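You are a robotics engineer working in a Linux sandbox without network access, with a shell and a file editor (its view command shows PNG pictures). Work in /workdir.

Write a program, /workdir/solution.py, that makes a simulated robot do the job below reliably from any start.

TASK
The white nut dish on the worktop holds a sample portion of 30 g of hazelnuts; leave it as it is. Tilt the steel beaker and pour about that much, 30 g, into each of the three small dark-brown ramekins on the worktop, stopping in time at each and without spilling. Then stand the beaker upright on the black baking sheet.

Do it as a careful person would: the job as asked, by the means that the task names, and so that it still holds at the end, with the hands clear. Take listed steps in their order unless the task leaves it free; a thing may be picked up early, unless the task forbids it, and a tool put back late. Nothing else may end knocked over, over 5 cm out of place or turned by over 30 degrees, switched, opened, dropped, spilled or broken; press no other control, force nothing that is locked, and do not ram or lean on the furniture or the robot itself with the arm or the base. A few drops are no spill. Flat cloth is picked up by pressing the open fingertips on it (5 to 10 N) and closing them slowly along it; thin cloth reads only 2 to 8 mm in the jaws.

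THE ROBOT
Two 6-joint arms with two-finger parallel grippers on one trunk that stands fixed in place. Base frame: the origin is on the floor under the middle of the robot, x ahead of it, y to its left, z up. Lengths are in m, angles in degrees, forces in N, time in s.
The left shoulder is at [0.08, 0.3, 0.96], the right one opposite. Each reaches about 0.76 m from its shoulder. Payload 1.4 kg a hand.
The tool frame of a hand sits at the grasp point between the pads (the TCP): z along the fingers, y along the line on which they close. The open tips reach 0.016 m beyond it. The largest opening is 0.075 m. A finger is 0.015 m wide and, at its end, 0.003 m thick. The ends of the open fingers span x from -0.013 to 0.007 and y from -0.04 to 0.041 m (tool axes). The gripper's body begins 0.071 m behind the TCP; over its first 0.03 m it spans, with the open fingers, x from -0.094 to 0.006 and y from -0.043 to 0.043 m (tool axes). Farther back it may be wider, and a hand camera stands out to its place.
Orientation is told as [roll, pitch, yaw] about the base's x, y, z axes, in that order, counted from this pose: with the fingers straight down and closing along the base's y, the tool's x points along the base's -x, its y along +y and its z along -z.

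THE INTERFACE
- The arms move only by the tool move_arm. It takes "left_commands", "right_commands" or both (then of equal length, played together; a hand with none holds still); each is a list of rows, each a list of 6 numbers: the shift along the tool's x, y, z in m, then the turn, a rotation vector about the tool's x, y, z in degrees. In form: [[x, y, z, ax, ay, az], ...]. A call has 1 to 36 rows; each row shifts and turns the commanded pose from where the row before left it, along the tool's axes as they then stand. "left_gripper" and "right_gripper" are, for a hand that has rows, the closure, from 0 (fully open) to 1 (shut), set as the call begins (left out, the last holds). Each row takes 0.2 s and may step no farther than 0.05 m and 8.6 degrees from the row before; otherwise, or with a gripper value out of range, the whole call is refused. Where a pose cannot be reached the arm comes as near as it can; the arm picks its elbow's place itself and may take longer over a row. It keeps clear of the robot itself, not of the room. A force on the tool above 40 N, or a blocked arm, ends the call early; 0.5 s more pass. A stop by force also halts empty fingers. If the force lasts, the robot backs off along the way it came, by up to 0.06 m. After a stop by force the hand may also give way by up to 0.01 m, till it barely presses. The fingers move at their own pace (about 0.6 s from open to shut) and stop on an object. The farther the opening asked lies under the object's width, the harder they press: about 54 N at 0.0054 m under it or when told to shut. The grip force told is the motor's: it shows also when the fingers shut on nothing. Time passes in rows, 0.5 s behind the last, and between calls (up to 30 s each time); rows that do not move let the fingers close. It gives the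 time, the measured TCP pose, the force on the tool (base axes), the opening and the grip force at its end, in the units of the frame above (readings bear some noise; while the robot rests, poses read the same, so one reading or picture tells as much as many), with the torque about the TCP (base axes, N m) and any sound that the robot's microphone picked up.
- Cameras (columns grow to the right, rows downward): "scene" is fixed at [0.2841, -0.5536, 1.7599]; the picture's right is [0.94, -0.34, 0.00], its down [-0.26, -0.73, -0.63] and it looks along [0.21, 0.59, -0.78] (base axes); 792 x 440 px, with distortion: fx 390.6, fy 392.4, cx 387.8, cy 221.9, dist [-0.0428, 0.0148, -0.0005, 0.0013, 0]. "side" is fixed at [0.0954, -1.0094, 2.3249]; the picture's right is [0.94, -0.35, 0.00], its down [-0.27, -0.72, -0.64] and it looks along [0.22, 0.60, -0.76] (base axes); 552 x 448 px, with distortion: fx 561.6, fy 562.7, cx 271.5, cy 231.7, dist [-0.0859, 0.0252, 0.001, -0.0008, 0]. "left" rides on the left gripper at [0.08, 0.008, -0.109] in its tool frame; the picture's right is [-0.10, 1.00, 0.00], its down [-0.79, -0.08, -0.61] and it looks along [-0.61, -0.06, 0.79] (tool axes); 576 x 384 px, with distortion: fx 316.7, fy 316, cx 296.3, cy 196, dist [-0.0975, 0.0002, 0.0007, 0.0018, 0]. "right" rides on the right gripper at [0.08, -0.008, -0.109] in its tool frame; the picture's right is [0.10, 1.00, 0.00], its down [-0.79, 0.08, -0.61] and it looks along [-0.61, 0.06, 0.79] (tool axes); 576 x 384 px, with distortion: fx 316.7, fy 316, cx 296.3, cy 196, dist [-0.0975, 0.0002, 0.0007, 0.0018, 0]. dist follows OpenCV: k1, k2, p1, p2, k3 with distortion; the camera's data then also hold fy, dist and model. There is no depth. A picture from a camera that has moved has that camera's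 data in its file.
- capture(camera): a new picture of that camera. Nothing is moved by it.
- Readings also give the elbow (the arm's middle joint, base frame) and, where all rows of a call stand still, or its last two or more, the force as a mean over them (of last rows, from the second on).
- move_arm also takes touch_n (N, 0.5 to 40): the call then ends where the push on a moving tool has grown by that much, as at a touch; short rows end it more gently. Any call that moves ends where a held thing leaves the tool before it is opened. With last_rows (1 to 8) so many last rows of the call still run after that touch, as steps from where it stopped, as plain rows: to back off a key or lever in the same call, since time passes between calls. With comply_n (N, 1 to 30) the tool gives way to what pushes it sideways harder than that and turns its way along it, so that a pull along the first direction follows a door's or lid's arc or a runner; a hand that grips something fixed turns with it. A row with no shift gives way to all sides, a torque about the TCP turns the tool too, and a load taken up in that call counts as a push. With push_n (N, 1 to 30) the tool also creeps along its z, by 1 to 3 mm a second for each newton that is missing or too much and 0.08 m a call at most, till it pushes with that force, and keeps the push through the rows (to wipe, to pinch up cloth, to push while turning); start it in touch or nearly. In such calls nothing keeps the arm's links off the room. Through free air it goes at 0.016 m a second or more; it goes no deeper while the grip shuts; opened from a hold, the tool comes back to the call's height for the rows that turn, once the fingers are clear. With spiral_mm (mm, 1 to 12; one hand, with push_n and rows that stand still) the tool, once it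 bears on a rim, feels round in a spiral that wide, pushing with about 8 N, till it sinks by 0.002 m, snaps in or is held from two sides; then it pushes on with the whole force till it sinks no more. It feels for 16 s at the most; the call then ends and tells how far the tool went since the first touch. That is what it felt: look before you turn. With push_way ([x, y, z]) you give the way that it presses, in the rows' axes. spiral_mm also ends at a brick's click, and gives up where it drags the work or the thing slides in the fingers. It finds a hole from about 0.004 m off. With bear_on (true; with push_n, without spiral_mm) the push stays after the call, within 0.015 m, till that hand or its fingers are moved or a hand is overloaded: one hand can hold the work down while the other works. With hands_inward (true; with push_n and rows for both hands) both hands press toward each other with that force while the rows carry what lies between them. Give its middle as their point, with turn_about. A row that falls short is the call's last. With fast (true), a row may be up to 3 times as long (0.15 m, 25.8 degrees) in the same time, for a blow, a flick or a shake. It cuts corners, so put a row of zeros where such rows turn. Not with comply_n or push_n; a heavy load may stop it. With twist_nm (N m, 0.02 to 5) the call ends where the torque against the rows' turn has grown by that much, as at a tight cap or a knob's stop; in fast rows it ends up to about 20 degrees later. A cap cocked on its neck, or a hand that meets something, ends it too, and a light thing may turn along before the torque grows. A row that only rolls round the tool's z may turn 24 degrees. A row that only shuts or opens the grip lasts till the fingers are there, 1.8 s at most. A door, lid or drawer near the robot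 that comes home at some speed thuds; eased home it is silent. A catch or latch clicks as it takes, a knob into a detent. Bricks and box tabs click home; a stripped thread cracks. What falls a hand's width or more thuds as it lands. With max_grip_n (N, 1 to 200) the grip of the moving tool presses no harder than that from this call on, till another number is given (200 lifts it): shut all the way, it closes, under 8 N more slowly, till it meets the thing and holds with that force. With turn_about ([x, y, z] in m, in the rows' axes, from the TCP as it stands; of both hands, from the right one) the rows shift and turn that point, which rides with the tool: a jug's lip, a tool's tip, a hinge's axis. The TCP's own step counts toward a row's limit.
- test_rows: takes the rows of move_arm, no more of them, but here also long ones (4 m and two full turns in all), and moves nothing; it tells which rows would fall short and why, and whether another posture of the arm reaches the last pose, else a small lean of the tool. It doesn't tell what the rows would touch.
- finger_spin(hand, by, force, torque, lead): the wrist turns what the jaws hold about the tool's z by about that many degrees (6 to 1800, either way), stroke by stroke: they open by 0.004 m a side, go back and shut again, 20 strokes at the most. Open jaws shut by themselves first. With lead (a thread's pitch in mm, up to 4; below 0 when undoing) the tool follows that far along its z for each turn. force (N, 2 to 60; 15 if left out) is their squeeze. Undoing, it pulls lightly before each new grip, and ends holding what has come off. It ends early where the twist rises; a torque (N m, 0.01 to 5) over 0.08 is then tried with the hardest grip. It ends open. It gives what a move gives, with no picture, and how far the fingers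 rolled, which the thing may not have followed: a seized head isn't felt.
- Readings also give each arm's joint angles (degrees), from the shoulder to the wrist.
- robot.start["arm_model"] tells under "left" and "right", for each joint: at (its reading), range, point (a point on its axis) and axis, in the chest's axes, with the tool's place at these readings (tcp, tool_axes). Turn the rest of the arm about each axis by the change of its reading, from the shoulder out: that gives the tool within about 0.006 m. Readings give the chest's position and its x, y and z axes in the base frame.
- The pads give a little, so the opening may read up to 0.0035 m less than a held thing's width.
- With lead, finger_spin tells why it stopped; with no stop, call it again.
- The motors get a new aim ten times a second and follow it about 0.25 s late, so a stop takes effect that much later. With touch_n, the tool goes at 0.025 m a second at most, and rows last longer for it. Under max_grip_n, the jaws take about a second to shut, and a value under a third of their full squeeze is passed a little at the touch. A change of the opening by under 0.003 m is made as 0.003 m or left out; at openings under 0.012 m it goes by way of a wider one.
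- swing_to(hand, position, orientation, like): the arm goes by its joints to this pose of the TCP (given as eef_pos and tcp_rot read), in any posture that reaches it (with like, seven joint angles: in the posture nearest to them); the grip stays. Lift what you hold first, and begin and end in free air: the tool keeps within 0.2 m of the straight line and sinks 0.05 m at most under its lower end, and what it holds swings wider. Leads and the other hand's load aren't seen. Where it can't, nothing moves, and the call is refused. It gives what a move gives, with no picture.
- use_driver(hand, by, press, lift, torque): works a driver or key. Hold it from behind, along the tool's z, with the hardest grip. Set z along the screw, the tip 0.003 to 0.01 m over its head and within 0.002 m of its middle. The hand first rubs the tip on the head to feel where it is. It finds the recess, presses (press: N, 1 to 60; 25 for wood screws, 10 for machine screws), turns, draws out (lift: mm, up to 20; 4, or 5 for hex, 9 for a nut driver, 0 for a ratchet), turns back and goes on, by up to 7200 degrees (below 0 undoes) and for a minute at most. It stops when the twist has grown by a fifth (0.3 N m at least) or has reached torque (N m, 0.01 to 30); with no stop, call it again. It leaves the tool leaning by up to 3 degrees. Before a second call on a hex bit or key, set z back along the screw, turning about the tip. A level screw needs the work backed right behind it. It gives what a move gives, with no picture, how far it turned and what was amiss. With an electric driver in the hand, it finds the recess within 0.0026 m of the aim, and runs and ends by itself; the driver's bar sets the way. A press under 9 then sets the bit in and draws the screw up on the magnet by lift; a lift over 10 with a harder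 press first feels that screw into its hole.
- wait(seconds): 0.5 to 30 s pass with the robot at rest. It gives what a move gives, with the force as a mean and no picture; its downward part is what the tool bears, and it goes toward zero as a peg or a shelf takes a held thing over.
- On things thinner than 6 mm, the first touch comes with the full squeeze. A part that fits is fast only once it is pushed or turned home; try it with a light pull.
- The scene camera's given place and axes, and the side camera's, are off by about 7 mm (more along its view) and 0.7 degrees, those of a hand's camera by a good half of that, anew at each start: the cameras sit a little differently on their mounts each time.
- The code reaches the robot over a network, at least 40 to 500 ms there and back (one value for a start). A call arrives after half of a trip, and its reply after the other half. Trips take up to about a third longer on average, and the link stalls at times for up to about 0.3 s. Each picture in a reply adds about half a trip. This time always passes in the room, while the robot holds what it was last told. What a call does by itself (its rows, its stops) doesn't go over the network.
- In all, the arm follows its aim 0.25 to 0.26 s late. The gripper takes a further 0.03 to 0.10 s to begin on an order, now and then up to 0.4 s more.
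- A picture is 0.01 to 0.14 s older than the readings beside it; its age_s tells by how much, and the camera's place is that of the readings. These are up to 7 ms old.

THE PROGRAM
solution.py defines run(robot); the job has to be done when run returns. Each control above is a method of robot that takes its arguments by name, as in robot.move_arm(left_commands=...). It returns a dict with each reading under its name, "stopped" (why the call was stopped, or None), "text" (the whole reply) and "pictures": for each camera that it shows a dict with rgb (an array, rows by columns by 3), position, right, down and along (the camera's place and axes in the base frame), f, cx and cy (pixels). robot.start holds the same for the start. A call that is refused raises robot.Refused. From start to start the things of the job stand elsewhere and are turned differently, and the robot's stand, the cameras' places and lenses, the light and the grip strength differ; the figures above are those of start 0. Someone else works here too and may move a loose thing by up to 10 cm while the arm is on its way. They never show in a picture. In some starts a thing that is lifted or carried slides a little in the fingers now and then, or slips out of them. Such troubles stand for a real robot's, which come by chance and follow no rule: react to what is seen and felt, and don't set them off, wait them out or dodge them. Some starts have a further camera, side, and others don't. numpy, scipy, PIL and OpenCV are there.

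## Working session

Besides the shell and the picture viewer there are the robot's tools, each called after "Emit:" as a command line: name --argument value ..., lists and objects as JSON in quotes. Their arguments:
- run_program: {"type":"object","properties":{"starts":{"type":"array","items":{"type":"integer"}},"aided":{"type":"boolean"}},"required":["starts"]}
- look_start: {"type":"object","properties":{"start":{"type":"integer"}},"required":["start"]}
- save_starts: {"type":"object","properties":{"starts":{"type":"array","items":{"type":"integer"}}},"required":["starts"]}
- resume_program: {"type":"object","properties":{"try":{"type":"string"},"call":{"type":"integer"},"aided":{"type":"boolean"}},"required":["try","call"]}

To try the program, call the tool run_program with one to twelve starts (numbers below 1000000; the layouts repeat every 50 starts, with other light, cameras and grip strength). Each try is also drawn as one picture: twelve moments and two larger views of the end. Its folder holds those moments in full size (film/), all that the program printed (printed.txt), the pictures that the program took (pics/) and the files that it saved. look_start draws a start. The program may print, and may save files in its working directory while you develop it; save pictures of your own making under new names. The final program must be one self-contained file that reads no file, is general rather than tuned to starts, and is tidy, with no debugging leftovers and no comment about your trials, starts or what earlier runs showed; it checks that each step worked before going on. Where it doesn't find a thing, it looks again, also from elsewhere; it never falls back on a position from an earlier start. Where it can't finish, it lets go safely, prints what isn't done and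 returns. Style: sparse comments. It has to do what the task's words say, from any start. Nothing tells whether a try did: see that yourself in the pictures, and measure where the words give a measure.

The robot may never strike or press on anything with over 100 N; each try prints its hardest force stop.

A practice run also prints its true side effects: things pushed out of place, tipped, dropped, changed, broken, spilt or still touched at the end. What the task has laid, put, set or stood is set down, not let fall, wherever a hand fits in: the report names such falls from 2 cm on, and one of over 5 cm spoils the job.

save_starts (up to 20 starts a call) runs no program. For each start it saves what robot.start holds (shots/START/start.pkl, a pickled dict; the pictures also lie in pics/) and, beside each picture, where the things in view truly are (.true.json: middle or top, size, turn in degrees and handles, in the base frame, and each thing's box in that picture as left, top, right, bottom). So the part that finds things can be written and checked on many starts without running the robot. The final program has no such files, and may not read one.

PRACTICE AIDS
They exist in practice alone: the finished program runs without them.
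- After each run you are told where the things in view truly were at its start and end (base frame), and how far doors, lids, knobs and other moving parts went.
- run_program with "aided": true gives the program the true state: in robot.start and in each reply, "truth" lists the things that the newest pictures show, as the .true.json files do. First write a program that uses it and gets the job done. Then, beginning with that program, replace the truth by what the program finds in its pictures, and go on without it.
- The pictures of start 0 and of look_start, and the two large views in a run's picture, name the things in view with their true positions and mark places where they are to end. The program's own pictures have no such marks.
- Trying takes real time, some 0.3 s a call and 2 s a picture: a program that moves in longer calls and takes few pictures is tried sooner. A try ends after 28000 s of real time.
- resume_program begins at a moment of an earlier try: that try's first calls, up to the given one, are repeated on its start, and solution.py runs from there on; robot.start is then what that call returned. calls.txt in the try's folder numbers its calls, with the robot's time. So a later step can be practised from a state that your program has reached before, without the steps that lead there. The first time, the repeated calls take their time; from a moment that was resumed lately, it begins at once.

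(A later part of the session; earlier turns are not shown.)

```bash
cd /workdir; cat src/a_kin.py src/b_arm.py src/c_pic.py
```

```text
"""Pours a 30 g portion of hazelnuts into each of three ramekins and stands the beaker on the sheet."""
import itertools

import cv2
import numpy as np
from scipy.optimize import least_squares, linear_sum_assignment
from scipy.spatial.transform import Rotation

TOP = 0.92
BEAKER_HEIGHT, BEAKER_FOOT, BEAKER_MOUTH = 0.125, 0.028, 0.036
RAMEKIN_HEIGHT, RAMEKIN_RADIUS = 0.041, 0.044
SHEET_SIZE, SHEET_HEIGHT = (0.24, 0.18), 0.018
WORK_AREA = np.array([0.62, 0.0, TOP])
PORTION = 30.0
ENOUGH = PORTION - 2

SIDE = {'left': 1.0, 'right': -1.0}
UP = np.array([0.0, 0.0, 1.0])
FINGERS_DOWN = np.diag([-1.0, 1.0, -1.0])
LIMITS = np.array([[-140, 140], [-85, 115], [16, 170], [-84, 84], [-84, 84], [-116.5, 116.5]])
UPPER_ARM, FOREARM, WRIST_TO_TCP = 0.264, np.array([0.245, 0.0, 0.06]), np.array([0.044, 0.0, 0.1663])
STIFFNESS = np.array([80.0, 80, 80, 10, 10, 10])
FRICTION = np.array([0.3, 0.7, 0.45, 0.5, 0.4, 0.3])
PARKED, READY = np.array([0.0, -40, 129, 58, 0, 0]), np.array([0.0, -25, 100, 45, 0, 0])


class Trouble(Exception):
    """A step has failed, and may work after a new look."""


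class Hopeless(Exception):
    """The job cannot be finished."""


# Kinematics. A posture q holds the six joint angles in degrees; a pose is (position, axes).

def turn(axis, degrees):
    angle = np.radians(degrees)
    i, j = (axis + 1) % 3, (axis + 2) % 3
    m = np.zeros(np.shape(angle) + (3, 3))
    m[..., axis, axis] = 1
    m[..., i, i] = m[..., j, j] = np.cos(angle)
    m[..., j, i], m[..., i, j] = np.sin(angle), -np.sin(angle)
    return m


def unit(v):
    return np.asarray(v, float) / np.linalg.norm(v, axis=-1, keepdims=True)


def distance(a, b):
    return np.linalg.norm(np.asarray(a)[..., :2] - np.asarray(b)[..., :2], axis=-1)


def at_height(xy, z):
    return np.array([xy[0], xy[1], z])


def beaker_radius(depth):
    return BEAKER_MOUTH - (BEAKER_MOUTH - BEAKER_FOOT) * depth / BEAKER_HEIGHT


def arm_base(hand):
    return np.array([0.06, 0.3 * SIDE[hand], 0.96])


def bearing(hand, place):
    away = np.asarray(place)[:2] - arm_base(hand)[:2]
    return np.degrees(np.arctan2(away[1], away[0]))


def forward(hand, q):
    """The tool's pose and points along the forearm and wrist."""
    q = np.asarray(q, float)
    axes = turn(2, q[..., 0]) @ turn(1, q[..., 1])
    elbow = arm_base(hand) + turn(2, q[..., 0]) @ [0.02, 0, 0] + axes @ [0, 0, UPPER_ARM]
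    axes = axes @ turn(1, q[..., 2] - 90)
    links = [elbow + axes @ (FOREARM * [share, 1, 1]) for share in (0.5, 0.75, 1)]
    axes = axes @ turn(1, q[..., 3] - 90)
    wrist = links[-1] + axes @ [0, 0, -0.074]
    links.append(wrist + axes @ [0.05, 0, 0])
    axes = axes @ turn(0, q[..., 4]) @ turn(2, q[..., 5]) @ FINGERS_DOWN
    return wrist + axes @ WRIST_TO_TCP, axes, np.stack(links, -2)


def inverse(hand, position, axes):
    """The posture for a pose, or the nearest one that leaves the elbow bent: a stretched arm misreads forces."""
    wrist = position - axes @ WRIST_TO_TCP - arm_base(hand)
    q1 = np.degrees(np.arctan2(wrist[1], wrist[0]))
    m = turn(2, -q1) @ axes
    pitch = np.degrees(np.arctan2(-m[0, 2], -m[2, 2]))
    m = turn(1, -pitch) @ m
    q5, q6 = np.degrees([np.arcsin(np.clip(m[1, 2], -1, 1)), np.arctan2(-m[0, 1], -m[0, 0])])
    out = np.hypot(wrist[0], wrist[1]) - 0.02 + 0.074 * np.sin(np.radians(pitch))
    up = wrist[2] + 0.074 * np.cos(np.radians(pitch))
    fore = np.linalg.norm(FOREARM)
    bend = np.arccos(np.clip((out ** 2 + up ** 2 - UPPER_ARM ** 2 - fore ** 2) / (2 * UPPER_ARM * fore), -1, 0.94))
    q2 = np.degrees(np.arctan2(out, up) - np.arctan2(fore * np.sin(bend), UPPER_ARM + fore * np.cos(bend)))
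    q3 = np.degrees(bend + np.arctan2(FOREARM[2], FOREARM[0]))
    return np.array([q1, q2, q3, (pitch - q2 - q3) % 360 - 180, q5, q6])


def joint_room(postures):
    """Degrees left to the nearest limit; negative for a pose out of reach."""
    q = np.atleast_2d(postures)
    return min((q - LIMITS[:, 0] - [0, 0, 19, 0, 0, 0]).min(), (LIMITS[:, 1] - q).min())


def hand_axes(heading, pitch, roll=0.0):
    return turn(2, heading) @ turn(1, pitch - 90) @ turn(2, roll) @ FINGERS_DOWN


def camera_mount(hand):
    """The hand camera's place in the tool frame, and its right, down and along axes as rows."""
    s = SIDE[hand]
    u, _, v = np.linalg.svd([[-0.10 * s, 1, 0], [-0.79, -0.08 * s, -0.61], [-0.61, -0.06 * s, 0.79]])
    return np.array([0.08, 0.008 * s, -0.109]), u @ v


def droop(hand, q, load):
    """How far each joint gives under a load (kg) at the tool."""
    height = forward(hand, np.vstack([q, q + 0.01 * np.eye(6)]))[0][:, 2]
    return np.degrees(-9.81 * load * (height[1:] - height[0]) / np.radians(0.01) / STIFFNESS)


class Arm:
    """Moves one arm through postures, allowing for its droop and friction."""

    def __init__(self, robot, hand):
        self.robot, self.hand = robot, hand
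        self.load, self.adrift = 0.0, False
        self.take(robot.start)
        self.restart()

    def take(self, reply):
        s, angles = SIDE[self.hand], reply[self.hand + '_joint angles']
        self.measured = np.array([-s * angles[0], angles[1], angles[3], angles[4], s * (angles[5] - 90), s * angles[6]])
        self.opening = reply[self.hand + '_opening']

    def restart(self):
        self.q, self.lead, self.trim = self.measured.copy(), np.zeros(6), np.zeros(6)
        self.command = forward(self.hand, self.q - droop(self.hand, self.q, self.load))[:2]

    def anchor(self):
        """Makes the robot's commanded pose the one kept here again."""
        position, axes = self.command
        angles = Rotation.from_matrix(axes @ FINGERS_DOWN).as_euler('xyz', degrees=True)
        self.take(self.robot.swing_to(hand=self.hand, position=position.tolist(), orientation=angles.tolist()))
        self.adrift = False

    @property
    def pose(self):
        return forward(self.hand, self.measured)[:2]

    def rows(self, postures, fast):
        rows = []
        for q in postures:
            self.lead = np.clip(self.lead + 3 * (q - self.q), -FRICTION, FRICTION)
            self.q = np.array(q, float)
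            aim = q - droop(self.hand, q, self.load) + self.lead + self.trim
            position, axes, _ = forward(self.hand, np.clip(aim, LIMITS[:, 0] - 1, LIMITS[:, 1] + 1))
            shift = self.command[1].T @ (position - self.command[0])
            spin = Rotation.from_matrix(self.command[1].T @ axes).as_rotvec(degrees=True)
            parts = int(max(np.linalg.norm(shift) / 0.0499, np.linalg.norm(spin) / 8.59) / (3 if fast else 1)) + 1
            for k in range(parts):
                done = Rotation.from_rotvec(spin * k / parts, degrees=True).as_matrix()
                rows.append([float(v) for v in np.r_[done.T @ shift, spin] / parts])
            self.command = position, axes
        return rows

    def follow(self, postures, closure=None, fast=False):
        rows = self.rows(postures, fast)
        for first in range(0, len(rows), 36):
            order = {self.hand + '_commands': rows[first:first + 36], 'fast': fast}
            if closure is not None:
                order[self.hand + '_gripper'] = closure
            reply = self.robot.move_arm(**order)
            self.take(reply)
            if reply['stopped']:
                self.restart()
                self.adrift = True
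                raise Trouble(f'the {self.hand} arm was stopped: {reply["stopped"]}')
            self.adrift |= 'out of reach' in reply['text']

    def steps(self, start, end, stride=0.042, angle=7.5):
        """Postures along the straight way in joint space, one for each row."""
        for count in itertools.count(1):
            path = np.linspace(start, end, count + 1)
            positions, axes, _ = forward(self.hand, path)
            spins = Rotation.from_matrix(np.swapaxes(axes[:-1], 1, 2) @ axes[1:]).magnitude()
            if np.linalg.norm(np.diff(positions, axis=0), axis=1).max() < stride and np.degrees(spins.max()) < angle:
                return list(path[1:])

    def way(self, *postures, **pace):
        stops = [self.q, *postures]
        return [q for start, end in zip(stops, stops[1:]) for q in self.steps(start, end, **pace)]

    def go(self, *postures, closure=None, **pace):
        self.follow(self.way(*postures, **pace), closure)

    def miss(self):
        return forward(self.hand, self.q)[0] - self.pose[0]

    def settle(self, within=0.002, tries=3):
        for _ in range(tries):
            if np.linalg.norm(self.miss()) < within:
                return
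            error = self.q - self.measured
            stuck = np.abs(error) > 0.12
            self.trim += np.where(stuck, np.where(error * self.lead > 0, 0.9, 0.3) * error, 0)
            self.lead = np.where(stuck, FRICTION * np.sign(error), self.lead)
            self.follow([self.q])

    def weigh(self, trust=1.0):
        """Corrects the load from how far the wrist hangs below its posture."""
        per_kg = droop(self.hand, self.q, 1.0)
        self.load = float(np.clip(self.load + trust * (self.measured - self.q)[3] / per_kg[3], 0.05, 0.5))

    def picture(self):
        return Picture(self.robot.capture(camera=self.hand)['pictures'][self.hand])


# Seeing.

class Picture:
    def __init__(self, data):
        self.rgb = np.asarray(data['rgb'], np.float32)
        self.eye = np.array(data['position'], float)
        self.axes = np.array([data['right'], data['down'], data['along']], float)
        self.focal = np.array([data['f'], data.get('fy', data['f'])])
        self.middle = np.array([data['cx'], data['cy']])
        self.dist = data.get('dist', [0] * 5)

    def project(self, points):
        seen = (np.asarray(points) - self.eye) @ self.axes.T
        depth = np.maximum(seen[..., 2], 1e-3)
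        x, y = seen[..., 0] / depth, seen[..., 1] / depth
        k1, k2, p1, p2, k3 = self.dist
        r2 = x * x + y * y
        gain = 1 + r2 * (k1 + r2 * (k2 + r2 * k3))
        bent = np.stack([x * gain + 2 * p1 * x * y + p2 * (r2 + 2 * x * x),
                         y * gain + p1 * (r2 + 2 * y * y) + 2 * p2 * x * y], -1)
        return np.where(r2[..., None] < 2.2, bent * self.focal + self.middle, -1e3)

    def sample(self, points, image=None):
        """Colours at a 2-D array of points; NaN outside the picture."""
        pixels = self.project(points).astype(np.float32)
        return cv2.remap(self.rgb if image is None else image, pixels, None, cv2.INTER_LINEAR,
                         borderValue=(np.nan,) * 3)


def grid(xs, ys, z):
    x, y = np.meshgrid(xs, ys, indexing='ij')
    return np.stack([x, y, np.full_like(x, z)], -1)
```

```bash
cd /workdir; cat src/d_disc.py src/d_far.py src/d_heap.py src/d_side.py
```

```text
def worktop_colour(picture, place, span=0.15):
    offsets = np.linspace(-span, span, 60)
    colours = picture.sample(grid(place[0] + offsets, place[1] + offsets, TOP)).reshape(-1, 3)
    colours = colours[np.isfinite(colours[:, 0])]
    if len(colours) < 50:
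        return np.median(picture.rgb, (0, 1))
    return np.median(colours[colours[:, 1] > 0.5 * np.percentile(colours[:, 1], 80)], 0)


def tones(picture, place):
    """An image of three layers: dark-or-brown (0 to 1), and darkness and redness against the worktop."""
    ratio = np.log((picture.rgb / worktop_colour(picture, place) + 0.05) / 1.05).astype(np.float32)
    dark, red = -ratio.mean(-1), cv2.GaussianBlur(ratio[..., 0] - ratio[..., 1:].mean(-1), (0, 0), 0.7)
    return np.dstack([np.tanh(np.maximum(dark - 0.15, 0) + np.maximum(red, 0) / 0.4), dark, red])


def disc_scores(layer, radius):
    """For each cell, how fully the layer falls off at this radius (in cells) around it."""
    pad = int(radius) + 6
    padded = np.pad(layer, pad, constant_values=np.nan)

    def ring(distance, angle):
        i, j = pad + int(round(distance * np.cos(angle))), pad + int(round(distance * np.sin(angle)))
        return padded[i:i + layer.shape[0], j:j + layer.shape[1]]

    return np.mean([np.nan_to_num(ring(radius - 1.7, a) - np.minimum(ring(radius + 1, a), ring(radius + 2, a)))
                    for a in np.arange(36) * np.pi / 18], 0)


class Rim:
    """A level rim as one picture shows it: an ellipse in the plane where it was sought."""
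    ANGLES = np.arange(72) * np.pi / 36
    WAYS = np.stack([np.cos(ANGLES), np.sin(ANGLES), 0 * ANGLES], 1)
    TERMS = np.stack([ANGLES * 0 + 1, np.cos(ANGLES), np.sin(ANGLES), np.cos(2 * ANGLES), np.sin(2 * ANGLES)], 1)

    def __init__(self, picture, layers, middle, size, radius):
        self.picture, self.middle = picture, np.array(middle, float)
        self.shape = np.array([size, 0, 0, 0, 0])
        for spread in (0.07, 0.015):
            self.fit(layers, spread * size)
        ray = self.middle - picture.eye
        heading = 2 * np.arctan2(ray[1], ray[0])
        across = self.shape[0] - self.shape[3] * np.cos(heading) - self.shape[4] * np.sin(heading)
        self.place = picture.eye + ray * radius / across

    def fit(self, layers, spread):
        radii = self.shape[0] * np.arange(0.6, 1.4, 0.005)
        seen = self.picture.sample(self.middle + radii[:, None] * self.WAYS[:, None], layers)
        fall = np.nan_to_num(np.roll(seen, 4, 1) - np.roll(seen, -4, 1))
        edge = np.clip(fall[..., 0] / 0.4, 0, 1) + 0.5 * np.clip(fall[..., 1] / 0.6 - 0.2, 0, 1)
        edge[:, :4] = edge[:, -4:] = 0

        def cells(shapes):
            return np.clip(np.rint((shapes @ self.TERMS.T - radii[0]) / (radii[1] - radii[0])), 6, 153).astype(int)

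        dice, rows = np.random.default_rng(0), np.arange(72)
        for narrowing in (1, 0.5, 0.25):
            shapes = self.shape + dice.normal(size=(6000, 5)) * spread * narrowing * [1, 1, 1, 0.5, 0.5]
            soft = cv2.GaussianBlur(edge, (0, 1), 1 + 3 * narrowing)
            self.shape = shapes[soft[rows, cells(shapes)].sum(1).argmax()]
        window = cells(self.shape)[:, None] + np.arange(-6, 7)
        weights = edge[rows[:, None], window] ** 2 + 1e-6
        found, clear = (weights * radii[window]).sum(1) / weights.sum(1), np.minimum(weights.max(1), 1)
        self.shape = least_squares(lambda s: np.r_[(self.TERMS @ s - found) * clear, 0.3 * s[3:]], self.shape,
                                   loss='cauchy', f_scale=0.0005, x_scale=0.001).x
        self.quality = np.mean((clear > 0.25) & (np.abs(self.TERMS @ self.shape - found) < 0.0012))
        self.middle[:2] += self.shape[1:3]
        self.shape[1:3] = 0


def find_rim(picture, place, radius, plausible=lambda rim: True, span=0.13):
    """The dark round opening near a place, for a camera whose own place is only roughly known."""
    layers = tones(picture, place)
    offsets = np.arange(-span, span, 0.002)
    cells = grid(place[0] + offsets, place[1] + offsets, place[2])
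    layer = picture.sample(cells, layers)[..., 0]
    sizes = radius * np.arange(0.82, 1.27, 0.05)
    scores = np.array([disc_scores(layer, size / 0.002) for size in sizes]) - 2 * distance(cells, place)
    for _ in range(4):
        k, i, j = np.unravel_index(scores.argmax(), scores.shape)
        rim = Rim(picture, layers, cells[i, j], sizes[k], radius)
        if rim.quality > 0.55 and abs(rim.place[2] - place[2]) < 0.06 and plausible(rim):
            return rim
        scores[:, distance(cells, cells[i, j]) < 0.02] = -1
    return None


class Sheet:
    def __init__(self, middle, yaw):
        self.middle, self.yaw = np.array(middle[:2], float), yaw

    def gap(self, points):
        """How far points lie outside the sheet's outline; negative inside."""
        over = np.abs((np.asarray(points)[..., :2] - self.middle) @ turn(2, self.yaw)[:2, :2]) - np.array(SHEET_SIZE) / 2
        return np.linalg.norm(np.maximum(over, 0), axis=-1) + np.minimum(over.max(-1), 0)


def find_sheet(picture, place, span, hidden=None):
    """The black rectangle that fits best within a span of the place: its score (up to 1), and the sheet."""
    _, dark, red = np.moveaxis(tones(picture, place), -1, 0)
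    black = np.clip((dark - 0.6) / 0.6, 0, 1) * np.clip(2 - np.abs(red) / 0.2, 0, 1)
    if hidden is not None:
        black[hidden] = np.nan
    offsets = np.arange(-span - 0.18, span + 0.18, 0.005)
    cells = grid(place[0] + offsets, place[1] + offsets, place[2] + SHEET_HEIGHT / 2)
    layer = np.nan_to_num(picture.sample(cells, black) - 0.5)
    away = np.linalg.norm(cells[..., :2] - place[:2], axis=-1)
    around, yaws, scores = grid(*[np.arange(-36, 37) * 0.005] * 2, 0), np.arange(0, 180, 5), []
    for yaw in yaws:
        gap = Sheet((0, 0), yaw).gap(around)
        inside, outside = gap < -0.003, (gap > 0.003) & (gap < 0.03)
        scores.append(cv2.filter2D(layer, -1, inside / inside.sum() - outside / outside.sum()))
    scores = np.where(away < span, scores, -1)
    k, i, j = np.unravel_index((scores - 0.04 * away / span).argmax(), scores.shape)
    return scores[k, i, j], Sheet(cells[i, j], yaws[k])


def body_score(picture, mouth):
    """From -1 to 1: whether a smooth body with two straight sides stands under this mouth."""
    ray = unit(mouth - picture.eye)
    depths, shares = np.linspace(0.025, 0.115, 31)[:, None, None], np.linspace(-1.5, 1.5, 46)[:, None]
    across = unit(np.cross(ray, UP)) * shares * beaker_radius(depths)
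    shade = np.log(picture.sample(mouth - depths * UP + across).mean(-1) + 12)
    shade = shade[np.isfinite(shade).all(1)]
    if len(shade) < 16:
        return 0.5
    sides = np.abs(np.median(shade[:, 2:] - shade[:, :-2], 0))
    bands = np.abs((shade[14:, 15:31] - shade[12:-2, 15:31]).mean(1)).max()
    return np.tanh(np.sqrt(sides[3:11].max() * sides[-11:-3].max()) / 0.08) - np.tanh(bands / 0.25)


def round_things(picture):
    """Lists of (score, place) for what may be a ramekin and for what may be the beaker's mouth."""
    layers = tones(picture, WORK_AREA)
    xs, ys = WORK_AREA[0] + np.arange(-0.3, 0.33, 0.003), WORK_AREA[1] + np.arange(-0.55, 0.5, 0.003)
    found = []
    for height, radii, darkness, redness in ((RAMEKIN_HEIGHT, (0.041, 0.044, 0.047), (1.3, 2.3), (0.27, 0.65)),
                                             (BEAKER_HEIGHT, (0.031, 0.034), (1.5, 3.0), (0.0, 0.8))):
        cells = grid(xs, ys, TOP + height)
        seen = picture.sample(cells, layers)
        _, dark, red = np.moveaxis(cv2.blur(np.nan_to_num(seen), (13, 13)), -1, 0)
        scores = np.max([disc_scores(seen[..., 0], radius / 0.003) for radius in radii], 0)
        scores -= 0.3 * np.abs(dark - np.clip(dark, *darkness)) + 1.2 * np.abs(red - np.clip(red, *redness))
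        found.append([])
        for _ in range(6):
            best = np.unravel_index(scores.argmax(), scores.shape)
            found[-1].append((scores[best], cells[best]))
            scores[np.linalg.norm(cells - cells[best], axis=-1) < 0.07] = -1
    return found[0], [(score + 0.3 * (body_score(picture, place) - 0.5), place) for score, place in found[1]]


def merge(candidates, least, most):
    """The best-supported places among (score, place, weight) from several cameras."""
    left, found = sorted(candidates, key=lambda c: -c[0]), []
    while left:
        near = [c for c in left if distance(c[1], left[0][1]) < 0.065]
        left = [c for c in left if distance(c[1], near[0][1]) >= 0.065]
        score = near[0][0] + sum(max(c[0] - 0.35, 0) for c in near[1:])
        if score > least:
            found.append((score, np.average([c[1][:2] for c in near], 0, [c[2] * max(c[0], 0.1) ** 4 for c in near])))
    return [place for _, place in sorted(found, key=lambda f: -f[0])[:most]]


def survey(pictures):
    """Where these pictures show the ramekins, the beaker and the sheet; None for what they do not show."""
    bowls, mouths, sheets = [], [], []
    for picture in pictures:
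        weight = np.linalg.norm(picture.eye - WORK_AREA) ** -2
        ramekins, beakers = round_things(picture)
        score, mouth = max(beakers, key=lambda c: c[0])
        if score > 0.78:
            way = unit(mouth - picture.eye)
            ramekins = [c for c in ramekins if np.linalg.norm(np.cross(c[1] - mouth, way)) > 0.025]
        bowls += [(*c, weight) for c in ramekins]
        mouths += [(*c, weight) for c in beakers]
        sheets.append(find_sheet(picture, WORK_AREA, 0.55))
    ramekins = merge(bowls, 0.48, 5)
    beakers = [b for b in merge(mouths, 0.66, 3) if all(distance(b, r) > 0.06 for r in ramekins[:3])]
    score, sheet = max(sheets, key=lambda s: s[0])
    return ramekins, beakers[0] if beakers else None, sheet if score > 0.64 else None


def bowl_view(rim):
    """The ramekin as seen straight on, 0.5 mm to a cell at its rim, in units of the worktop's colour."""
    ray = unit(rim.place - rim.picture.eye)
    right = unit(np.cross(ray, UP))
    u, v = np.meshgrid(np.linspace(-1, 1, 177), np.linspace(-1, 1, 177))
    angles = np.arctan2(-v, u) + np.arctan2(right[1], right[0])
    radii = np.hypot(u, v) * (rim.shape[0] + rim.shape[3] * np.cos(2 * angles) + rim.shape[4] * np.sin(2 * angles))
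    points = rim.middle + radii[..., None] * np.stack([np.cos(angles), np.sin(angles), 0 * u], -1)
    return rim.picture.sample(points) / worktop_colour(rim.picture, rim.place)


def outline(eye, mouth, axis):
    """Points on the beaker's two sides and on the near part of its lip, for any number of poses."""
    mouth, axis = mouth[..., None, :], axis[..., None, :]
    depths, bends = np.linspace(0.004, 0.11, 36)[:, None], np.linspace(-1.1, 1.1, 27)[:, None]
    ray = eye - mouth - ((eye - mouth) * axis).sum(-1, keepdims=True) * axis
    toward, across, radii = unit(ray), np.cross(axis, unit(ray)), beaker_radius(depths)
    sine = radii / np.linalg.norm(ray, axis=-1, keepdims=True)
    line, half = mouth - depths * axis + radii * sine * toward, radii * np.sqrt(1 - sine ** 2) * across
    return line - half, line + half, mouth + BEAKER_MOUTH * (np.cos(bends) * toward + np.sin(bends) * across)


def fit_beaker(picture, mouth, axis, spread, gripper):
    """The mouth and axis that best explain the beaker's outline, and a score up to 1.

    The spread is how far they may be from those given: three shifts (toward the camera, across, along the axis)
    and two leans (toward, across)."""
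    shade = cv2.GaussianBlur(np.log(picture.rgb + 12), (0, 0), 0.9)
    sides, lip = [np.tanh(np.abs(cv2.Sobel(shade, cv2.CV_32F, *way)).mean(-1) / 0.25) for way in ((1, 0), (0, 1))]
    lip[cv2.dilate(gripper.astype(np.uint8), np.ones((7, 15), np.uint8)) > 0] = 0.4
    across = unit(np.cross(axis, picture.eye - mouth))
    frame = np.array([np.cross(across, axis), across, axis])

    def poses(guesses):
        axes = unit(axis + guesses[..., 3:] @ frame[:2])
        return mouth + guesses[..., :3] @ frame + 0.04 * (axes - axis), axes

    dice, best = np.random.default_rng(0), np.zeros((1, 5))
    for narrowing, blur in ((1, 2.5), (0.4, 1.5), (0.2, 1), (0.1, 0.6), (0.04, 0.6)):
        guesses = (best + dice.normal(size=(6000 // len(best), len(best), 5)) * spread * narrowing).reshape(-1, 5)
        parts = np.stack([np.nan_to_num(picture.sample(points, cv2.GaussianBlur(edges, (0, 0), blur)), nan=0.35).mean(1)
                          for points, edges in zip(outline(picture.eye, *poses(guesses)), (sides, sides, lip))], 1)
        order = np.argsort(0.02 * ((guesses / spread) ** 2).sum(1) - parts @ [1, 1, 0.8])
        best = guesses[order[:40]]
    mouth, axis = poses(best[0])
    left, right, _ = outline(picture.eye, mouth, axis)
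    bands = picture.sample(np.linspace(left, right, 9)[2:-2, 3:], lip)
    return mouth, axis, parts[order[0]].mean() - np.nan_to_num(bands - 0.2).mean()


def gripper_mask(pictures):
    """The pixels that are dark in all these pictures of a hand camera."""
    return np.max([p.rgb.mean(-1) / np.percentile(p.rgb, 70) for p in pictures], 0) < 0.42


def fingertip_offset(picture, gripper, position, axes):
    """How far along the tool's y the picture shows the open fingertips from where they should be."""
    shifts, ups = np.arange(-0.012, 0.012, 0.00025), np.arange(-0.02, 0.02, 0.0005)
    tips = []
    for side in (-1, 1):
        x, y = np.meshgrid(ups, side * 0.039 + shifts, indexing='ij')
        dark = picture.sample(position + np.stack([x, y, 0 * x + 0.016], -1) @ axes.T, gripper.astype(np.float32)) > 0.5
        rows = np.flatnonzero(dark.any(1))
        if len(rows) < 10 or rows[-1] == len(ups) - 1:
            return 0.0
        tips.append(shifts[np.nonzero(dark[rows[-1] - 5:rows[-1] + 1])[1]].mean())
    return np.mean(tips) if abs(tips[0] - tips[1]) < 0.011 else 0.0
```

```bash
cd /workdir; cat src/e_plan.py src/f_hand.py
```

```text
# Planning.

STANDOFF = 0.065
FIRM_STRETCH = 0.35
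LIP_ABOVE_RIM, LIP_BEFORE_MIDDLE = 0.030, 0.010
LOOKING_TILT = 76.0


class Grip:
    """Where the beaker's mouth and axis lie in the tool frame.

    A stretch of 0 is the firmest grip; toward 1 the hand is flatter, higher and reaches farther."""

    def __init__(self, stretch):
        self.stretch, self.pitch = stretch, 20 - 18 * stretch
        axes = hand_axes(0, self.pitch)
        self.axis = axes.T @ UP
        self.mouth = axes.T @ [0.026 * stretch ** 2, 0, 0.041 - 0.03 * stretch]

    @property
    def swing(self):
        return np.degrees(np.arcsin(-self.axis[2])) - self.pitch

    def upright(self, mouth, heading):
        """The tool's pose with the beaker upright, as far as the camera stays clear of the worktop."""
        axes = hand_axes(heading, self.pitch + np.clip(self.swing, -3, 20))
        return mouth - BEAKER_HEIGHT * UP - axes @ (self.mouth - BEAKER_HEIGHT * self.axis), axes

    def axes_for(self, hand, heading, pitch, tilt):
        g, p = np.radians([self.pitch, pitch])
        roll = np.arccos((np.cos(np.radians(tilt)) - np.sin(g) * np.sin(p)) / (np.cos(g) * np.cos(p)))
        return hand_axes(heading, pitch, -SIDE[hand] * np.degrees(roll))


def looking_postures(hand, grip, target, pitches, away=0.22):
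    """Postures within reach that roll the hand so that its camera looks down at the target, past what it holds."""
    eye, camera = camera_mount(hand)
    sight = eye + away * unit(np.array([-SIDE[hand] * 0.6, -0.22, 1]) @ camera)
    heading, postures = bearing(hand, target), []
    for pitch in pitches:
        axes = grip.axes_for(hand, heading, pitch, LOOKING_TILT) if grip else hand_axes(heading, pitch, -SIDE[hand] * 90)
        postures.append(inverse(hand, target - axes @ sight, axes))
    return [q for q in postures if joint_room(q) > 0], postures[-1]


def looking_posture(hand, grip, target, pitch=28, away=0.22):
    reached, flattest = looking_postures(hand, grip, target, range(pitch, 2, -2), away)
    return reached[0] if reached else flattest


def pouring_posture(hand, grip, rim, stance, tilt, ahead=0.0):
    slant, pitch = stance
    axes = grip.axes_for(hand, bearing(hand, rim) + SIDE[hand] * slant, pitch, tilt)
    axis = axes @ grip.axis
    lip = rim + LIP_ABOVE_RIM * UP + (ahead - LIP_BEFORE_MIDDLE) * unit(axis * [1, 1, 0])
    return inverse(hand, lip + BEAKER_MOUTH * unit(UP - axis[2] * axis) - axes @ grip.mouth, axes)


def pouring_stance(hand, grip, rim, tilt):
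    """The slant and pitch of the hand that leave the joints most room around this tilt, and that room."""
    def room(stance):
        return joint_room([pouring_posture(hand, grip, rim, stance, tilt + more, ahead)
                           for more, ahead in ((-20, -0.012), (8, -0.012), (8, 0.01))])

    best = max(itertools.product(range(-5, 51, 5), (2, 6, 10, 14)),
               key=lambda stance: min(room(stance), 4) - 0.03 * abs(stance[0] - 15) - 0.1 * abs(stance[1] - 10))
    return best, room(best)


def can_fill(hand, rim):
    return pouring_stance(hand, Grip(0), rim, 96)[1] > 0 and bool(looking_postures(hand, Grip(0), rim, [16])[0])


def approach(hand, grip, mouth, ramekins, sheet=None):
    """The heading on which the camera, which hangs low behind the fingers, has most room; and that room."""
    def room(heading):
        position, axes = grip.upright(mouth, heading)
        way = position - np.outer([0, 0.04, 0.08], axes[:, 2])
        if joint_room([inverse(hand, point, axes) for point in (way[0] + 0.01 * UP, way[-1])]) < 0:
            return -1.0
        low = way + axes @ [0.084, 0, -0.117] - (0.018 + mouth[2] - BEAKER_HEIGHT) * UP
        beside = distance(low[:, None], ramekins).min(1) - RAMEKIN_RADIUS
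        rooms = [np.maximum(0.6 * (beside - 0.02), low[:, 2] - RAMEKIN_HEIGHT)]
        if sheet:
            rooms.append(np.maximum(0.6 * (sheet.gap(low) - 0.02), low[:, 2] - SHEET_HEIGHT))
        return min(np.min(rooms), 0.025)

    straight = bearing(hand, mouth)
    best = max(straight + np.arange(-40, 41, 8), key=lambda heading: room(heading) - 1e-4 * abs(heading - straight))
    return best, room(best)


def choose_grip(hand, mouth, ramekins, sheet):
    """The firmest grip that reaches the beaker, its heading and its room."""
    best = None
    for stretch in np.arange(0, 1.11, 0.05):
        grip = Grip(stretch)
        heading, room = approach(hand, grip, mouth, ramekins, sheet)
        if room > 0.006:
            return grip, heading, room
        if best is None or room > best[2]:
            best = grip, heading, room
    return best if best[2] > -1 else (grip, heading, room)


def relay_spot(giver, grip, taker, height, ramekins, sheet):
    """A free place between the ramekins and the sheet where one hand can stand the beaker and one can take it."""
    spots = grid(np.arange(ramekins[:, 0].min(), 0.72, 0.015), np.arange(-0.3, 0.2, 0.015), height).reshape(-1, 3)
    own = np.minimum(distance(spots[:, None], ramekins).min(1) - RAMEKIN_RADIUS - 0.004, sheet.gap(spots)) - BEAKER_FOOT
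    reach = np.maximum(distance(spots, arm_base(giver)), distance(spots, arm_base(taker)))
    between = (spots[:, 1] < ramekins[:, 1].min() + 0.02) & (spots[:, 1] > sheet.middle[1] - 0.1)
    worth = np.where(between & (own > 0.015), 0.5 * np.minimum(own, 0.05) - 0.25 * np.maximum(reach - 0.66, 0), -1)
    best, most = None, 0.0
    for k in np.argsort(-worth):
        if worth[k] <= most:
            break
        heading, room = approach(giver, grip, spots[k], ramekins, sheet)
        room = min(worth[k], room, approach(taker, Grip(0.15), spots[k], ramekins, sheet)[1])
        if room > most:
            best, most = (spots[k], heading), room
    if best is None:
        raise Trouble('there is no free place to stand the beaker')
    return best


def sheet_spot(hand, grip, sheet, height, ramekins):
    """The place nearest the sheet's middle at which the hand can stand the beaker, and its heading."""
    inward = unit(arm_base(hand)[:2] - sheet.middle)
    for nearer in np.arange(0, 0.07, 0.01):
        spot = at_height(sheet.middle + nearer * inward, height)
        heading, room = approach(hand, grip, spot, ramekins)
        if room > 0 and sheet.gap(spot) < -0.05:
            return spot, heading
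    return None


# Skills of one hand. Its places are as its own camera and joint readings have them.

FIRST_TILT, LAST_TILT = 84.0, 122.0
STANDING_SPREAD = np.array([0.007, 0.007, 0.008, 0.02, 0.03])
HELD_SPREAD = np.array([0.005, 0.002, 0.006, 0.09, 0.035])


class Hand(Arm):
    def __init__(self, robot, hand):
        super().__init__(robot, hand)
        self.grip, self.rise, self.tilt = None, 0.0, FIRST_TILT
        self.empty_views = [Picture(robot.start['pictures'][hand])]
        self.parked, self.aside = False, np.array([SIDE[hand], 0, 0, 0, 0, 0])

    def leave(self):
        if self.parked:
            self.parked = False
            self.go(READY)

    def park(self):
        if self.grip:
            self.go(READY + 30 * self.aside)
        elif not self.parked:
            self.go(READY, PARKED + 15 * self.aside, closure=0.0)
            self.parked = True

    def back_off(self, closure=None):
        position, axes, _ = forward(self.hand, self.q)
        self.go(inverse(self.hand, position - 0.08 * axes[:, 2] + 0.03 * UP, axes),
                inverse(self.hand, position - 0.09 * axes[:, 2] + 0.09 * UP, axes), closure=closure, stride=0.03)

    def overview(self, along):
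        self.leave()
        eye, camera = camera_mount(self.hand)
        target = WORK_AREA + [0, along, 0]
        axes = hand_axes(bearing(self.hand, target), 80)
        self.go(inverse(self.hand, target - axes @ (eye + 0.48 * unit(np.array([0, -0.15, 1]) @ camera)), axes))
        picture = self.picture()
        self.park()
        return picture

    def see_beaker(self, place):
        self.leave()
        mouth = at_height(place, TOP + BEAKER_HEIGHT + self.rise)
        for _ in range(3):
            self.go(looking_posture(self.hand, None, mouth, 16), closure=0.0)
            picture = self.picture()
            rim = find_rim(picture, mouth, BEAKER_MOUTH - 0.002, lambda rim: body_score(picture, rim.place) > 0.4)
            if rim is None:
                break
            self.empty_views[1:] = [picture]
            if distance(rim.place, mouth) < 0.035:
                return rim.place
            mouth = at_height(rim.place, mouth[2])
        raise Trouble('the beaker is not where it was seen')

    def see_standing(self, mouth):
        """The mouth of the beaker that stands just beyond the open fingers."""
        picture = self.picture()
        self.gripper = gripper_mask(self.empty_views + [picture])
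        mouth, _, score = fit_beaker(picture, mouth, UP, STANDING_SPREAD, self.gripper)
        if score < 0.68:
            return None
        return mouth - fingertip_offset(picture, self.gripper, *self.pose) * self.pose[1][:, 1]

    def pick(self, mouth, heading, grip):
        def before(back, up=0.0):
            position, axes = grip.upright(mouth, heading)
            return inverse(self.hand, position + up * UP - back * axes[:, 2], axes)

        self.go(before(0.09, 0.085), before(0.08, 0.03))
        self.go(before(STANDOFF), stride=0.015)
        self.settle()
        mouth = self.see_standing(mouth)
        if mouth is None:
            self.back_off()
            raise Trouble('the beaker is not in front of the fingers')
        while joint_room(before(0)) < 0 and grip.stretch < 1.1:
            grip = Grip(grip.stretch + 0.05)
        self.go(before(STANDOFF - 0.01))
        self.settle(0.0015)
        self.go(before(0), stride=0.02)
        self.settle(0.006, 1)
        self.rise = mouth[2] - TOP - BEAKER_HEIGHT
        position, axes = self.pose
        self.follow([self.q] * 3, closure=1.0)
        if not self.holds:
            self.follow([self.q] * 3, closure=0.0)
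            self.back_off()
            raise Trouble('the fingers did not close on the beaker')
        lift = before(0.005, 0.04), before(0.02, 0.08)
        grip.mouth, grip.axis = axes.T @ (mouth - position) * [1, 0, 1], unit(axes.T @ UP * [1, 0, 1])
        self.grip, self.load = grip, 0.27
        self.go(*lift, stride=0.025)
        self.weigh()

    @property
    def holds(self):
        return 0.052 < self.opening < 0.073

    @property
    def holds_firmly(self):
        grip = self.grip
        return grip.stretch <= FIRM_STRETCH and self.opening > 0.0602 and -9 < grip.swing < 18

    def see_held(self):
        """A picture, by which the grip is corrected where the beaker has slid in the fingers."""
        if not self.holds:
            raise Trouble('the beaker has slipped out')
        picture, grip = self.picture(), self.grip
        position, axes = self.pose
        mouth, axis, score = fit_beaker(picture, position + axes @ grip.mouth, axes @ grip.axis, HELD_SPREAD, self.gripper)
        if score > 0.55:
            grip.mouth = 0.3 * grip.mouth + 0.7 * axes.T @ (mouth - position)
            grip.axis = unit((0.4 * grip.axis + 0.6 * axes.T @ axis) * [1, 0, 1])
        return picture

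    def put(self, mouth, heading):
        """Stands the beaker under this place of its mouth, lets go and returns where the mouth is then seen."""
        def above(height):
            position, axes = self.grip.upright(mouth, heading)
            return inverse(self.hand, position + height * UP, axes)

        self.go(above(0.08))
        self.see_held()
        self.go(above(0.03), stride=0.02)
        self.weigh(0.5)
        for depth in (0.012, 0.027, 0.042, 0.057):
            self.go(above(-depth), stride=0.008)
            if -self.miss()[2] > 0.009:
                break
        floor = -depth - self.miss()[2]
        self.load = 0.1
        self.go(above(floor - 0.002))
        self.load = 0.0
        self.follow([self.q] * 3, closure=0.0)
        self.grip = None
        position, axes, _ = forward(self.hand, self.q)
        self.go(inverse(self.hand, position - STANDOFF * axes[:, 2], axes), stride=0.02)
        mouth = self.see_standing(mouth + floor * UP)
        self.go(inverse(self.hand, position - 0.08 * axes[:, 2] + 0.1 * UP, axes), stride=0.03)
        if mouth is None:
            raise Trouble('the beaker is not seen standing where it was put')
        return mouth

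    def hidden(self, picture):
        """The pixels that the fingers and the held beaker cover."""
        position, axes = self.pose
        height, width = picture.rgb.shape[:2]
        tips = picture.project(position + np.array([[0.01, -0.05, 0.022], [0.01, 0.05, 0.022]]) @ axes.T)
        shapes = [np.vstack([tips, [(x, y * height) for x in (0, width) for y in (0.85, 1)]])]
        if self.grip:
            left, right, _ = outline(picture.eye, position + axes @ self.grip.mouth, axes @ self.grip.axis)
            shapes.append(picture.project(np.vstack([left + 0.1 * (left - right), right + 0.1 * (right - left)])))
        mask = np.zeros((height, width), np.uint8)
        for shape in shapes:
            cv2.fillConvexPoly(mask, cv2.convexHull(shape.astype(np.int32)), 1)
        return mask > 0

    def see_sheet(self, place):
        for away in (0.38, 0.44):
            middle = at_height(place, TOP + self.rise)
            self.go(looking_posture(self.hand, self.grip, middle, 28, away))
            picture = self.see_held() if self.grip else self.picture()
            score, sheet = find_sheet(picture, middle, 0.14, self.hidden(picture))
            if score > 0.4:
                if distance(sheet.middle, place) < 0.04 or away > 0.4:
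                    return sheet
                place = sheet.middle
        raise Trouble('the baking sheet is not where it was seen')

    def see_ramekin(self, place, arrived=False):
        """The rim of the ramekin near a place, seen whole and from the usual side."""
        for shift in ([0, 0, 0], [-0.04, 0, 0.02], [0, -0.05 * SIDE[self.hand], 0.02], [0.04, 0.04 * SIDE[self.hand], 0]):
            aim = place + shift
            for _ in range(3):
                if not arrived:
                    self.go(looking_posture(self.hand, self.grip, aim))
                self.weigh(0.4)
                rim = find_rim(self.see_held(), aim, RAMEKIN_RADIUS)
                if rim is None:
                    arrived = False
                    break
                if np.linalg.norm(rim.place - aim) < 0.014 and rim.quality > 0.7:
                    return rim
                aim, arrived = rim.place, False
        raise Trouble('a ramekin is not where it was seen')

    def shake(self, rim, stance, tilt, stroke):
        """Tips the beaker to this tilt, jogs it once along itself, tips it back and returns to look."""
        def at(back, ahead=-0.012):
            return pouring_posture(self.hand, self.grip, rim + 0.0004 * back * UP, stance, tilt - back, ahead)

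        rows = self.way(at(14)) + [at(7), at(2), at(0), at(0, stroke - 0.012), at(0), at(8), at(14), at(14), at(14), at(20)]
        self.follow(rows + self.steps(rows[-1], looking_posture(self.hand, self.grip, rim)), fast=True)

    def portion(self, rim):
        """The grams in the ramekin, from more pictures where it is near a portion."""
        guesses = [grams_in(rim)]
        if abs(guesses[0] - ENOUGH) < 5:
            again = find_rim(self.picture(), rim.place, RAMEKIN_RADIUS, span=0.02)
            guesses += [grams_in(again)] if again else []
        return np.mean(guesses)

    def fill(self, rim, grams):
        """Shakes nuts in, a few at a time, till there is a portion or the grip needs renewing; returns the grams."""
        self.tilt -= 1
        stance, room = pouring_stance(self.hand, self.grip, rim.place, self.tilt)
        chosen_at = self.tilt
        while grams < ENOUGH and self.holds_firmly:
            if self.tilt > chosen_at + 10:
                stance, room = pouring_stance(self.hand, self.grip, rim.place, self.tilt)
                chosen_at = self.tilt
            if self.tilt > LAST_TILT or room < -6:
                raise Hopeless('no more nuts come out of the beaker')
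            self.shake(rim.place, stance, self.tilt, 0.022)
            rim = self.see_ramekin(rim.place, arrived=True)
            before, grams = grams, max(grams - 1, self.portion(rim))
            if grams - before < 2:
                self.tilt += 2 if grams < 2 else 1
        return grams
```

```bash
cd /workdir; cat src/f_job.py; cat dev/mk.sh dev/hook.py dev/scatter.py dev/lib.py
```

```text
class Job:
    """Keeps the places of the things as the fixed cameras have them; shift leads to the working hand's places."""

    def __init__(self, robot):
        self.robot = robot
        self.left, self.right = self.hands = Hand(robot, 'left'), Hand(robot, 'right')
        self.ramekins = self.beaker = self.sheet = None
        self.shift, self.confirmed = np.zeros(2), False
        self.grams, self.too_far, self.on_sheet = np.zeros(3), set(), False

    @property
    def holder(self):
        return next((hand for hand in self.hands if hand.grip), None)

    @property
    def unfilled(self):
        return [k for k in range(3) if self.grams[k] < ENOUGH]

    @property
    def obstacles(self):
        return self.ramekins + self.shift, Sheet(self.sheet.middle + self.shift, self.sheet.yaw)

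    def look_around(self):
        pictures = [Picture(self.robot.capture(camera=name)['pictures'][name])
                    for name in ('scene', 'side') if name in self.robot.start['pictures']]
        views = [(self.left, 0.15), (self.right, -0.2), (self.left, 0.0), (self.right, -0.05)]
        while True:
            ramekins, beaker, sheet = survey(pictures)
            self.sheet = sheet or self.sheet
            if beaker is not None and not self.holder:
                self.beaker = beaker
            if self.ramekins is None and len(ramekins) >= 3:
                self.ramekins = np.array(ramekins[:3])
            elif self.ramekins is not None and ramekins:
                moves = np.minimum(distance(self.ramekins[:, None], np.array(ramekins)), 0.125)
                for old, new in zip(*linear_sum_assignment(moves)):
                    if moves[old, new] < 0.125:
                        self.ramekins[old] = ramekins[new]
            if self.ramekins is not None and self.beaker is not None and self.sheet:
                return
            if not views:
                raise Hopeless('the beaker, the three ramekins and the sheet were not all found')
            hand, along = views.pop(0)
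            pictures.append(hand.overview(along))

    def sighted(self, seen, known):
        if distance(seen, known + self.shift) > (0.09 if self.confirmed else 0.04):
            raise Trouble('something has been moved')
        self.shift, self.confirmed = seen[:2] - known, False

    def rim_of(self, hand, k):
        return at_height(self.ramekins[k] + self.shift, TOP + RAMEKIN_HEIGHT + hand.rise)

    def reaches(self, hand, k):
        return hand is self.left or (k not in self.too_far and can_fill(hand.hand, self.rim_of(hand, k)))

    @property
    def wanted(self):
        return self.right if all(self.reaches(self.right, k) for k in self.unfilled) else self.left

    def take(self):
        """Picks the beaker up with the hand that needs it, or with the other where only that one gets at it."""
        def awkwardness(hand):
            grip, _, room = choose_grip(hand.hand, at_height(self.beaker + self.shift, TOP + BEAKER_HEIGHT), *self.obstacles)
            return max(grip.stretch, 0.25) + 2 * (room < 0.006) - 0.1 * (hand is self.wanted) + (room < -0.5)

        hand = min(self.hands, key=awkwardness)
        for other in self.hands:
            if other is not hand:
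                other.park()
        mouth = hand.see_beaker(self.beaker + self.shift)
        self.sighted(mouth, self.beaker)
        grip, heading, _ = choose_grip(hand.hand, mouth, *self.obstacles)
        hand.tilt = FIRST_TILT + self.grams.sum() / 15
        hand.pick(mouth, heading, grip)

    def hand_over(self, hand, taker):
        spot, heading = relay_spot(hand.hand, hand.grip, taker.hand, TOP + BEAKER_HEIGHT + hand.rise, *self.obstacles)
        self.beaker = spot[:2] - self.shift
        self.beaker = hand.put(spot, heading)[:2] - self.shift

    def fill(self, hand, k):
        rim = hand.see_ramekin(self.rim_of(hand, k))
        self.sighted(rim.place, self.ramekins[k])
        if hand is self.right and not can_fill(hand.hand, rim.place):
            self.too_far.add(k)
            return
        self.grams[k] = hand.fill(rim, hand.portion(rim))

    def finish(self, hand):
        sheet = hand.see_sheet(self.sheet.middle + self.shift)
        place = sheet_spot(hand.hand, hand.grip, sheet, TOP + BEAKER_HEIGHT + hand.rise, self.obstacles[0])
        if place is None:
            raise Trouble('the baking sheet is out of reach')
        self.sheet = Sheet(sheet.middle - self.shift, sheet.yaw)
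        self.beaker = place[0][:2] - self.shift
        mouth = hand.put(*place)
        self.on_sheet = hand.see_sheet(sheet.middle).gap(mouth) < -BEAKER_FOOT
        hand.park()

    def step(self):
        hand = self.holder
        if hand is None:
            return self.take()
        near = [k for k in self.unfilled if self.reaches(hand, k)]
        if near and hand.holds_firmly:
            self.fill(hand, max(near, key=lambda k: (self.grams[k], distance(self.ramekins[k], arm_base(hand.hand)))))
        elif not self.unfilled and hand is self.right and hand.grip.stretch <= FIRM_STRETCH:
            self.finish(hand)
        else:
            self.hand_over(hand, self.wanted)

    def recover(self):
        for hand in self.hands:
            if hand.grip and not hand.holds:
                hand.grip, hand.load = None, 0.0
                hand.restart()
                hand.back_off()
            elif hand.adrift and hand.grip is None:
                hand.back_off(closure=0.0)
            if hand.adrift:
                hand.anchor()
            hand.park()
        self.look_around()
        self.confirmed = True

    def do(self):
        for hand in self.hands:
            hand.go(PARKED + 15 * hand.aside)
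            hand.parked = True
        self.look_around()
        setbacks = 0
        for _ in range(40):
            try:
                self.step()
            except Trouble as trouble:
                setbacks += 1
                if setbacks > 8:
                    raise
                print(f'Looking again: {trouble}.')
                self.recover()
            if self.on_sheet:
                return
        raise Hopeless('the job does not come to an end')

    def give_up(self):
        for action in (lambda hand: hand.grip and hand is self.right and self.finish(hand),
                       lambda hand: hand.grip and self.hand_over(hand, hand), Hand.park):
            for hand in self.hands:
                try:
                    action(hand)
                except (Trouble, self.robot.Refused) as trouble:
                    print(f'While letting go: {trouble}.')


def run(robot):
    job = Job(robot)
    try:
        job.do()
    except (Trouble, Hopeless, robot.Refused) as trouble:
        print(f'Giving up: {trouble}.')
        job.give_up()
    print('Estimated portions:', ', '.join(f'{grams:.0f} g' for grams in job.grams))
    if job.unfilled:
        print(f'Not done: {len(job.unfilled)} of the ramekins lack their portion.')
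    if not job.on_sheet:
        print('Not done: the beaker is not known to stand on the baking sheet.')
#!/bin/bash
cd /workdir; cat src/[a-f]_*.py "$@" > solution.py; python -c "exec(open('solution.py').read())" && echo built


import time, pickle
np.set_printoptions(precision=4, suppress=True, linewidth=170)
class Spy:
    """dev wrapper: logs calls and saves pictures"""
    def __init__(s, robot):
        s._r = robot; s.start = robot.start; s.Refused = robot.Refused; s.n = 0; s.last = robot.start; s.tag = ''; s.truth = robot.start.get('truth'); s.t0 = time.time(); s.calls = 0; s.extra = None
    def __getattr__(s, k):
        f = getattr(s._r, k)
        def g(**a):
            t = time.time(); r = f(**a); s.calls += 1
            if r.get('truth'): s.truth = r['truth']
            if k == 'capture':
                s.n += 1
                pickle.dump(dict(r, readings={k: v for k, v in s.last.items() if k not in ('pictures', 'text', 'arm_model', 'truth')}, extra=s.extra, call=s.calls), open('snap_%03d_%s_%s.pkl' % (s.n, a['camera'], s.tag), 'wb'))
            elif 'clock' in r:
                s.last = r
                odd = [l[:110] for l in r['text'].split('\n') if l and not l.startswith(('left joints allow', 'right joints allow', 'left_', 'right_', 'chest', 'clock', 'truth'))]
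                if (odd and s.calls > 2) or r['stopped']: print('   !!', s.calls, k, r['stopped'], odd)
            return r
        return g
def things(robot, name):
    return [t for t in robot.truth if t['name'] == name]
def note(robot, arm, tag):
    print('%-10s call %d t %.0f real %.0f' % (tag, robot.calls, robot.last['clock'], time.time() - robot.t0), 'dq', (arm.measured - arm.q).round(1), 'miss', (1000 * arm.miss()).round(1), 'load %.3f open %.4f' % (arm.load, arm.opening))


def scatter_all(robot, places):
    """practice only: empties the ramekins one by one with the left hand, to count what they held"""
    h = 'left'; A = Arm(robot, h); A.take(robot.last); A.restart()
    places = [np.array(p[:2]) for p in places]; x = min(p[0] for p in places) + 0.07
    order = sorted(range(len(places)), key=lambda k: np.hypot(*(places[k] - [.06, .3])))
    for n, k in enumerate(order):
        rim = at_height(places[k], TOP + RAMEKIN_HEIGHT)
        A.load = 0; A.go(READY, looking_posture(h, rim, 25, 85), closure=0.55); robot.tag = 'grab%d' % k
        r = find_rim(A.picture(), rim, RAMEKIN_RADIUS)
        if r is None: print('scatter: not found', k); continue
        rim = r.place; hd = bearing(h, rim)
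        for pitch in (45, 40, 35, 30):
            R = hand_axes(hd, pitch); wall = rim + 0.04 * R[:, 1] - 0.008 * UP
            if joint_room(inverse(h, wall + .04 * UP, R)) > 0: break
        A.go(inverse(h, wall + .1 * UP, R), inverse(h, wall + .04 * UP, R)); A.settle(); A.go(inverse(h, wall, R), stride=.015); A.follow([A.q] * 3, closure=1.0)
        A.load = .15; held = A.opening
        try:
            A.go(inverse(h, wall + .14 * UP - .04 * R[:, 2], R), stride=.03)
            def at(y, p, roll, z=1.13): return inverse(h, np.array([x, y, z]), hand_axes(bearing(h, [x, y]), p, -roll))
            if n:
                y0 = (0.60, 0.26)[n - 1]
                A.go(at(y0, pitch - 15, 0), at(y0, pitch - 25, 45))
                A.go(at(y0 - .05, pitch - 32, 75), at(y0 - .13, pitch - 45, 110), at(y0 - .16, -17, 116), stride=.02, angle=6); A.follow([A.q] * 4)
                A.go(at(y0 - .16, 10, 0, 1.2))
            A.go(inverse(h, np.array([.06, .72, 1.14]), hand_axes(90, 40)))
            A.go(np.array([90, 20, 40, -55, 0, 0.])); A.go(np.array([90, 20, 70, 50, 0, 0.])); A.follow([A.q] * 3, closure=0.0)
            if n:
                A.load = 0; t = np.array([x, y0 - .14, TOP]); eye, cam = camera_mount(h); R = hand_axes(bearing(h, t), 50); ray = unit(np.array([0, -.2, 1]) @ cam)
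                A.go(inverse(h, t - R @ (eye + .36 * ray), R)); robot.tag = 'count%d' % k; A.picture()
        except Trouble as e: print('scatter', k, e)
        print('scatter', k, 'floor' if n == 0 else 'lane', held)
import pickle,glob,sys,re
for _f in ['a_kin','b_arm','c_pic','d_disc','d_far','d_side','d_heap','e_plan']: exec(open(f'/workdir/src/{_f}.py').read())
np.set_printoptions(precision=4,suppress=True,linewidth=170)
def snap(f):
    d=pickle.load(open(f,'rb')); cam=list(d['pictures'])[0]; P=Picture(d['pictures'][cam]); P.d=d; P.cam=cam
    if cam in SIDE:
        s=SIDE[cam]; a=d['readings'][cam+'_joint angles']; P.q=np.array([-s*a[0],a[1],a[3],a[4],s*(a[5]-90),s*a[6]]); P.pose=forward(cam,P.q)[:2]
    return P
def one(run,pat): return snap(glob.glob(f'{run}/snap*{pat}.pkl')[0])
def show(P,g=0.6):
    im=P.rgb[:,:,::-1]*85/P.rgb.mean(); return np.ascontiguousarray((np.clip(im/220,0,1)**g*255).astype('u1'))
def dots(im,P,pts,c=(0,255,0),s=1):
    for p in P.project(np.reshape(pts,(-1,3))): cv2.circle(im,(int(p[0]*s*8+4*(s-1)),int(p[1]*s*8+4*(s-1))),8,c,-1,shift=3)
def sheet(ims,cols,f='/workdir/m.png',scale=1):
    ims=[cv2.resize(i,None,fx=scale,fy=scale,interpolation=cv2.INTER_AREA if scale<1 else cv2.INTER_CUBIC) for i in ims]
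    while len(ims)%cols: ims.append(ims[0]*0)
    cv2.imwrite(f,np.vstack([np.hstack(ims[i:i+cols]) for i in range(0,len(ims),cols)]))
```

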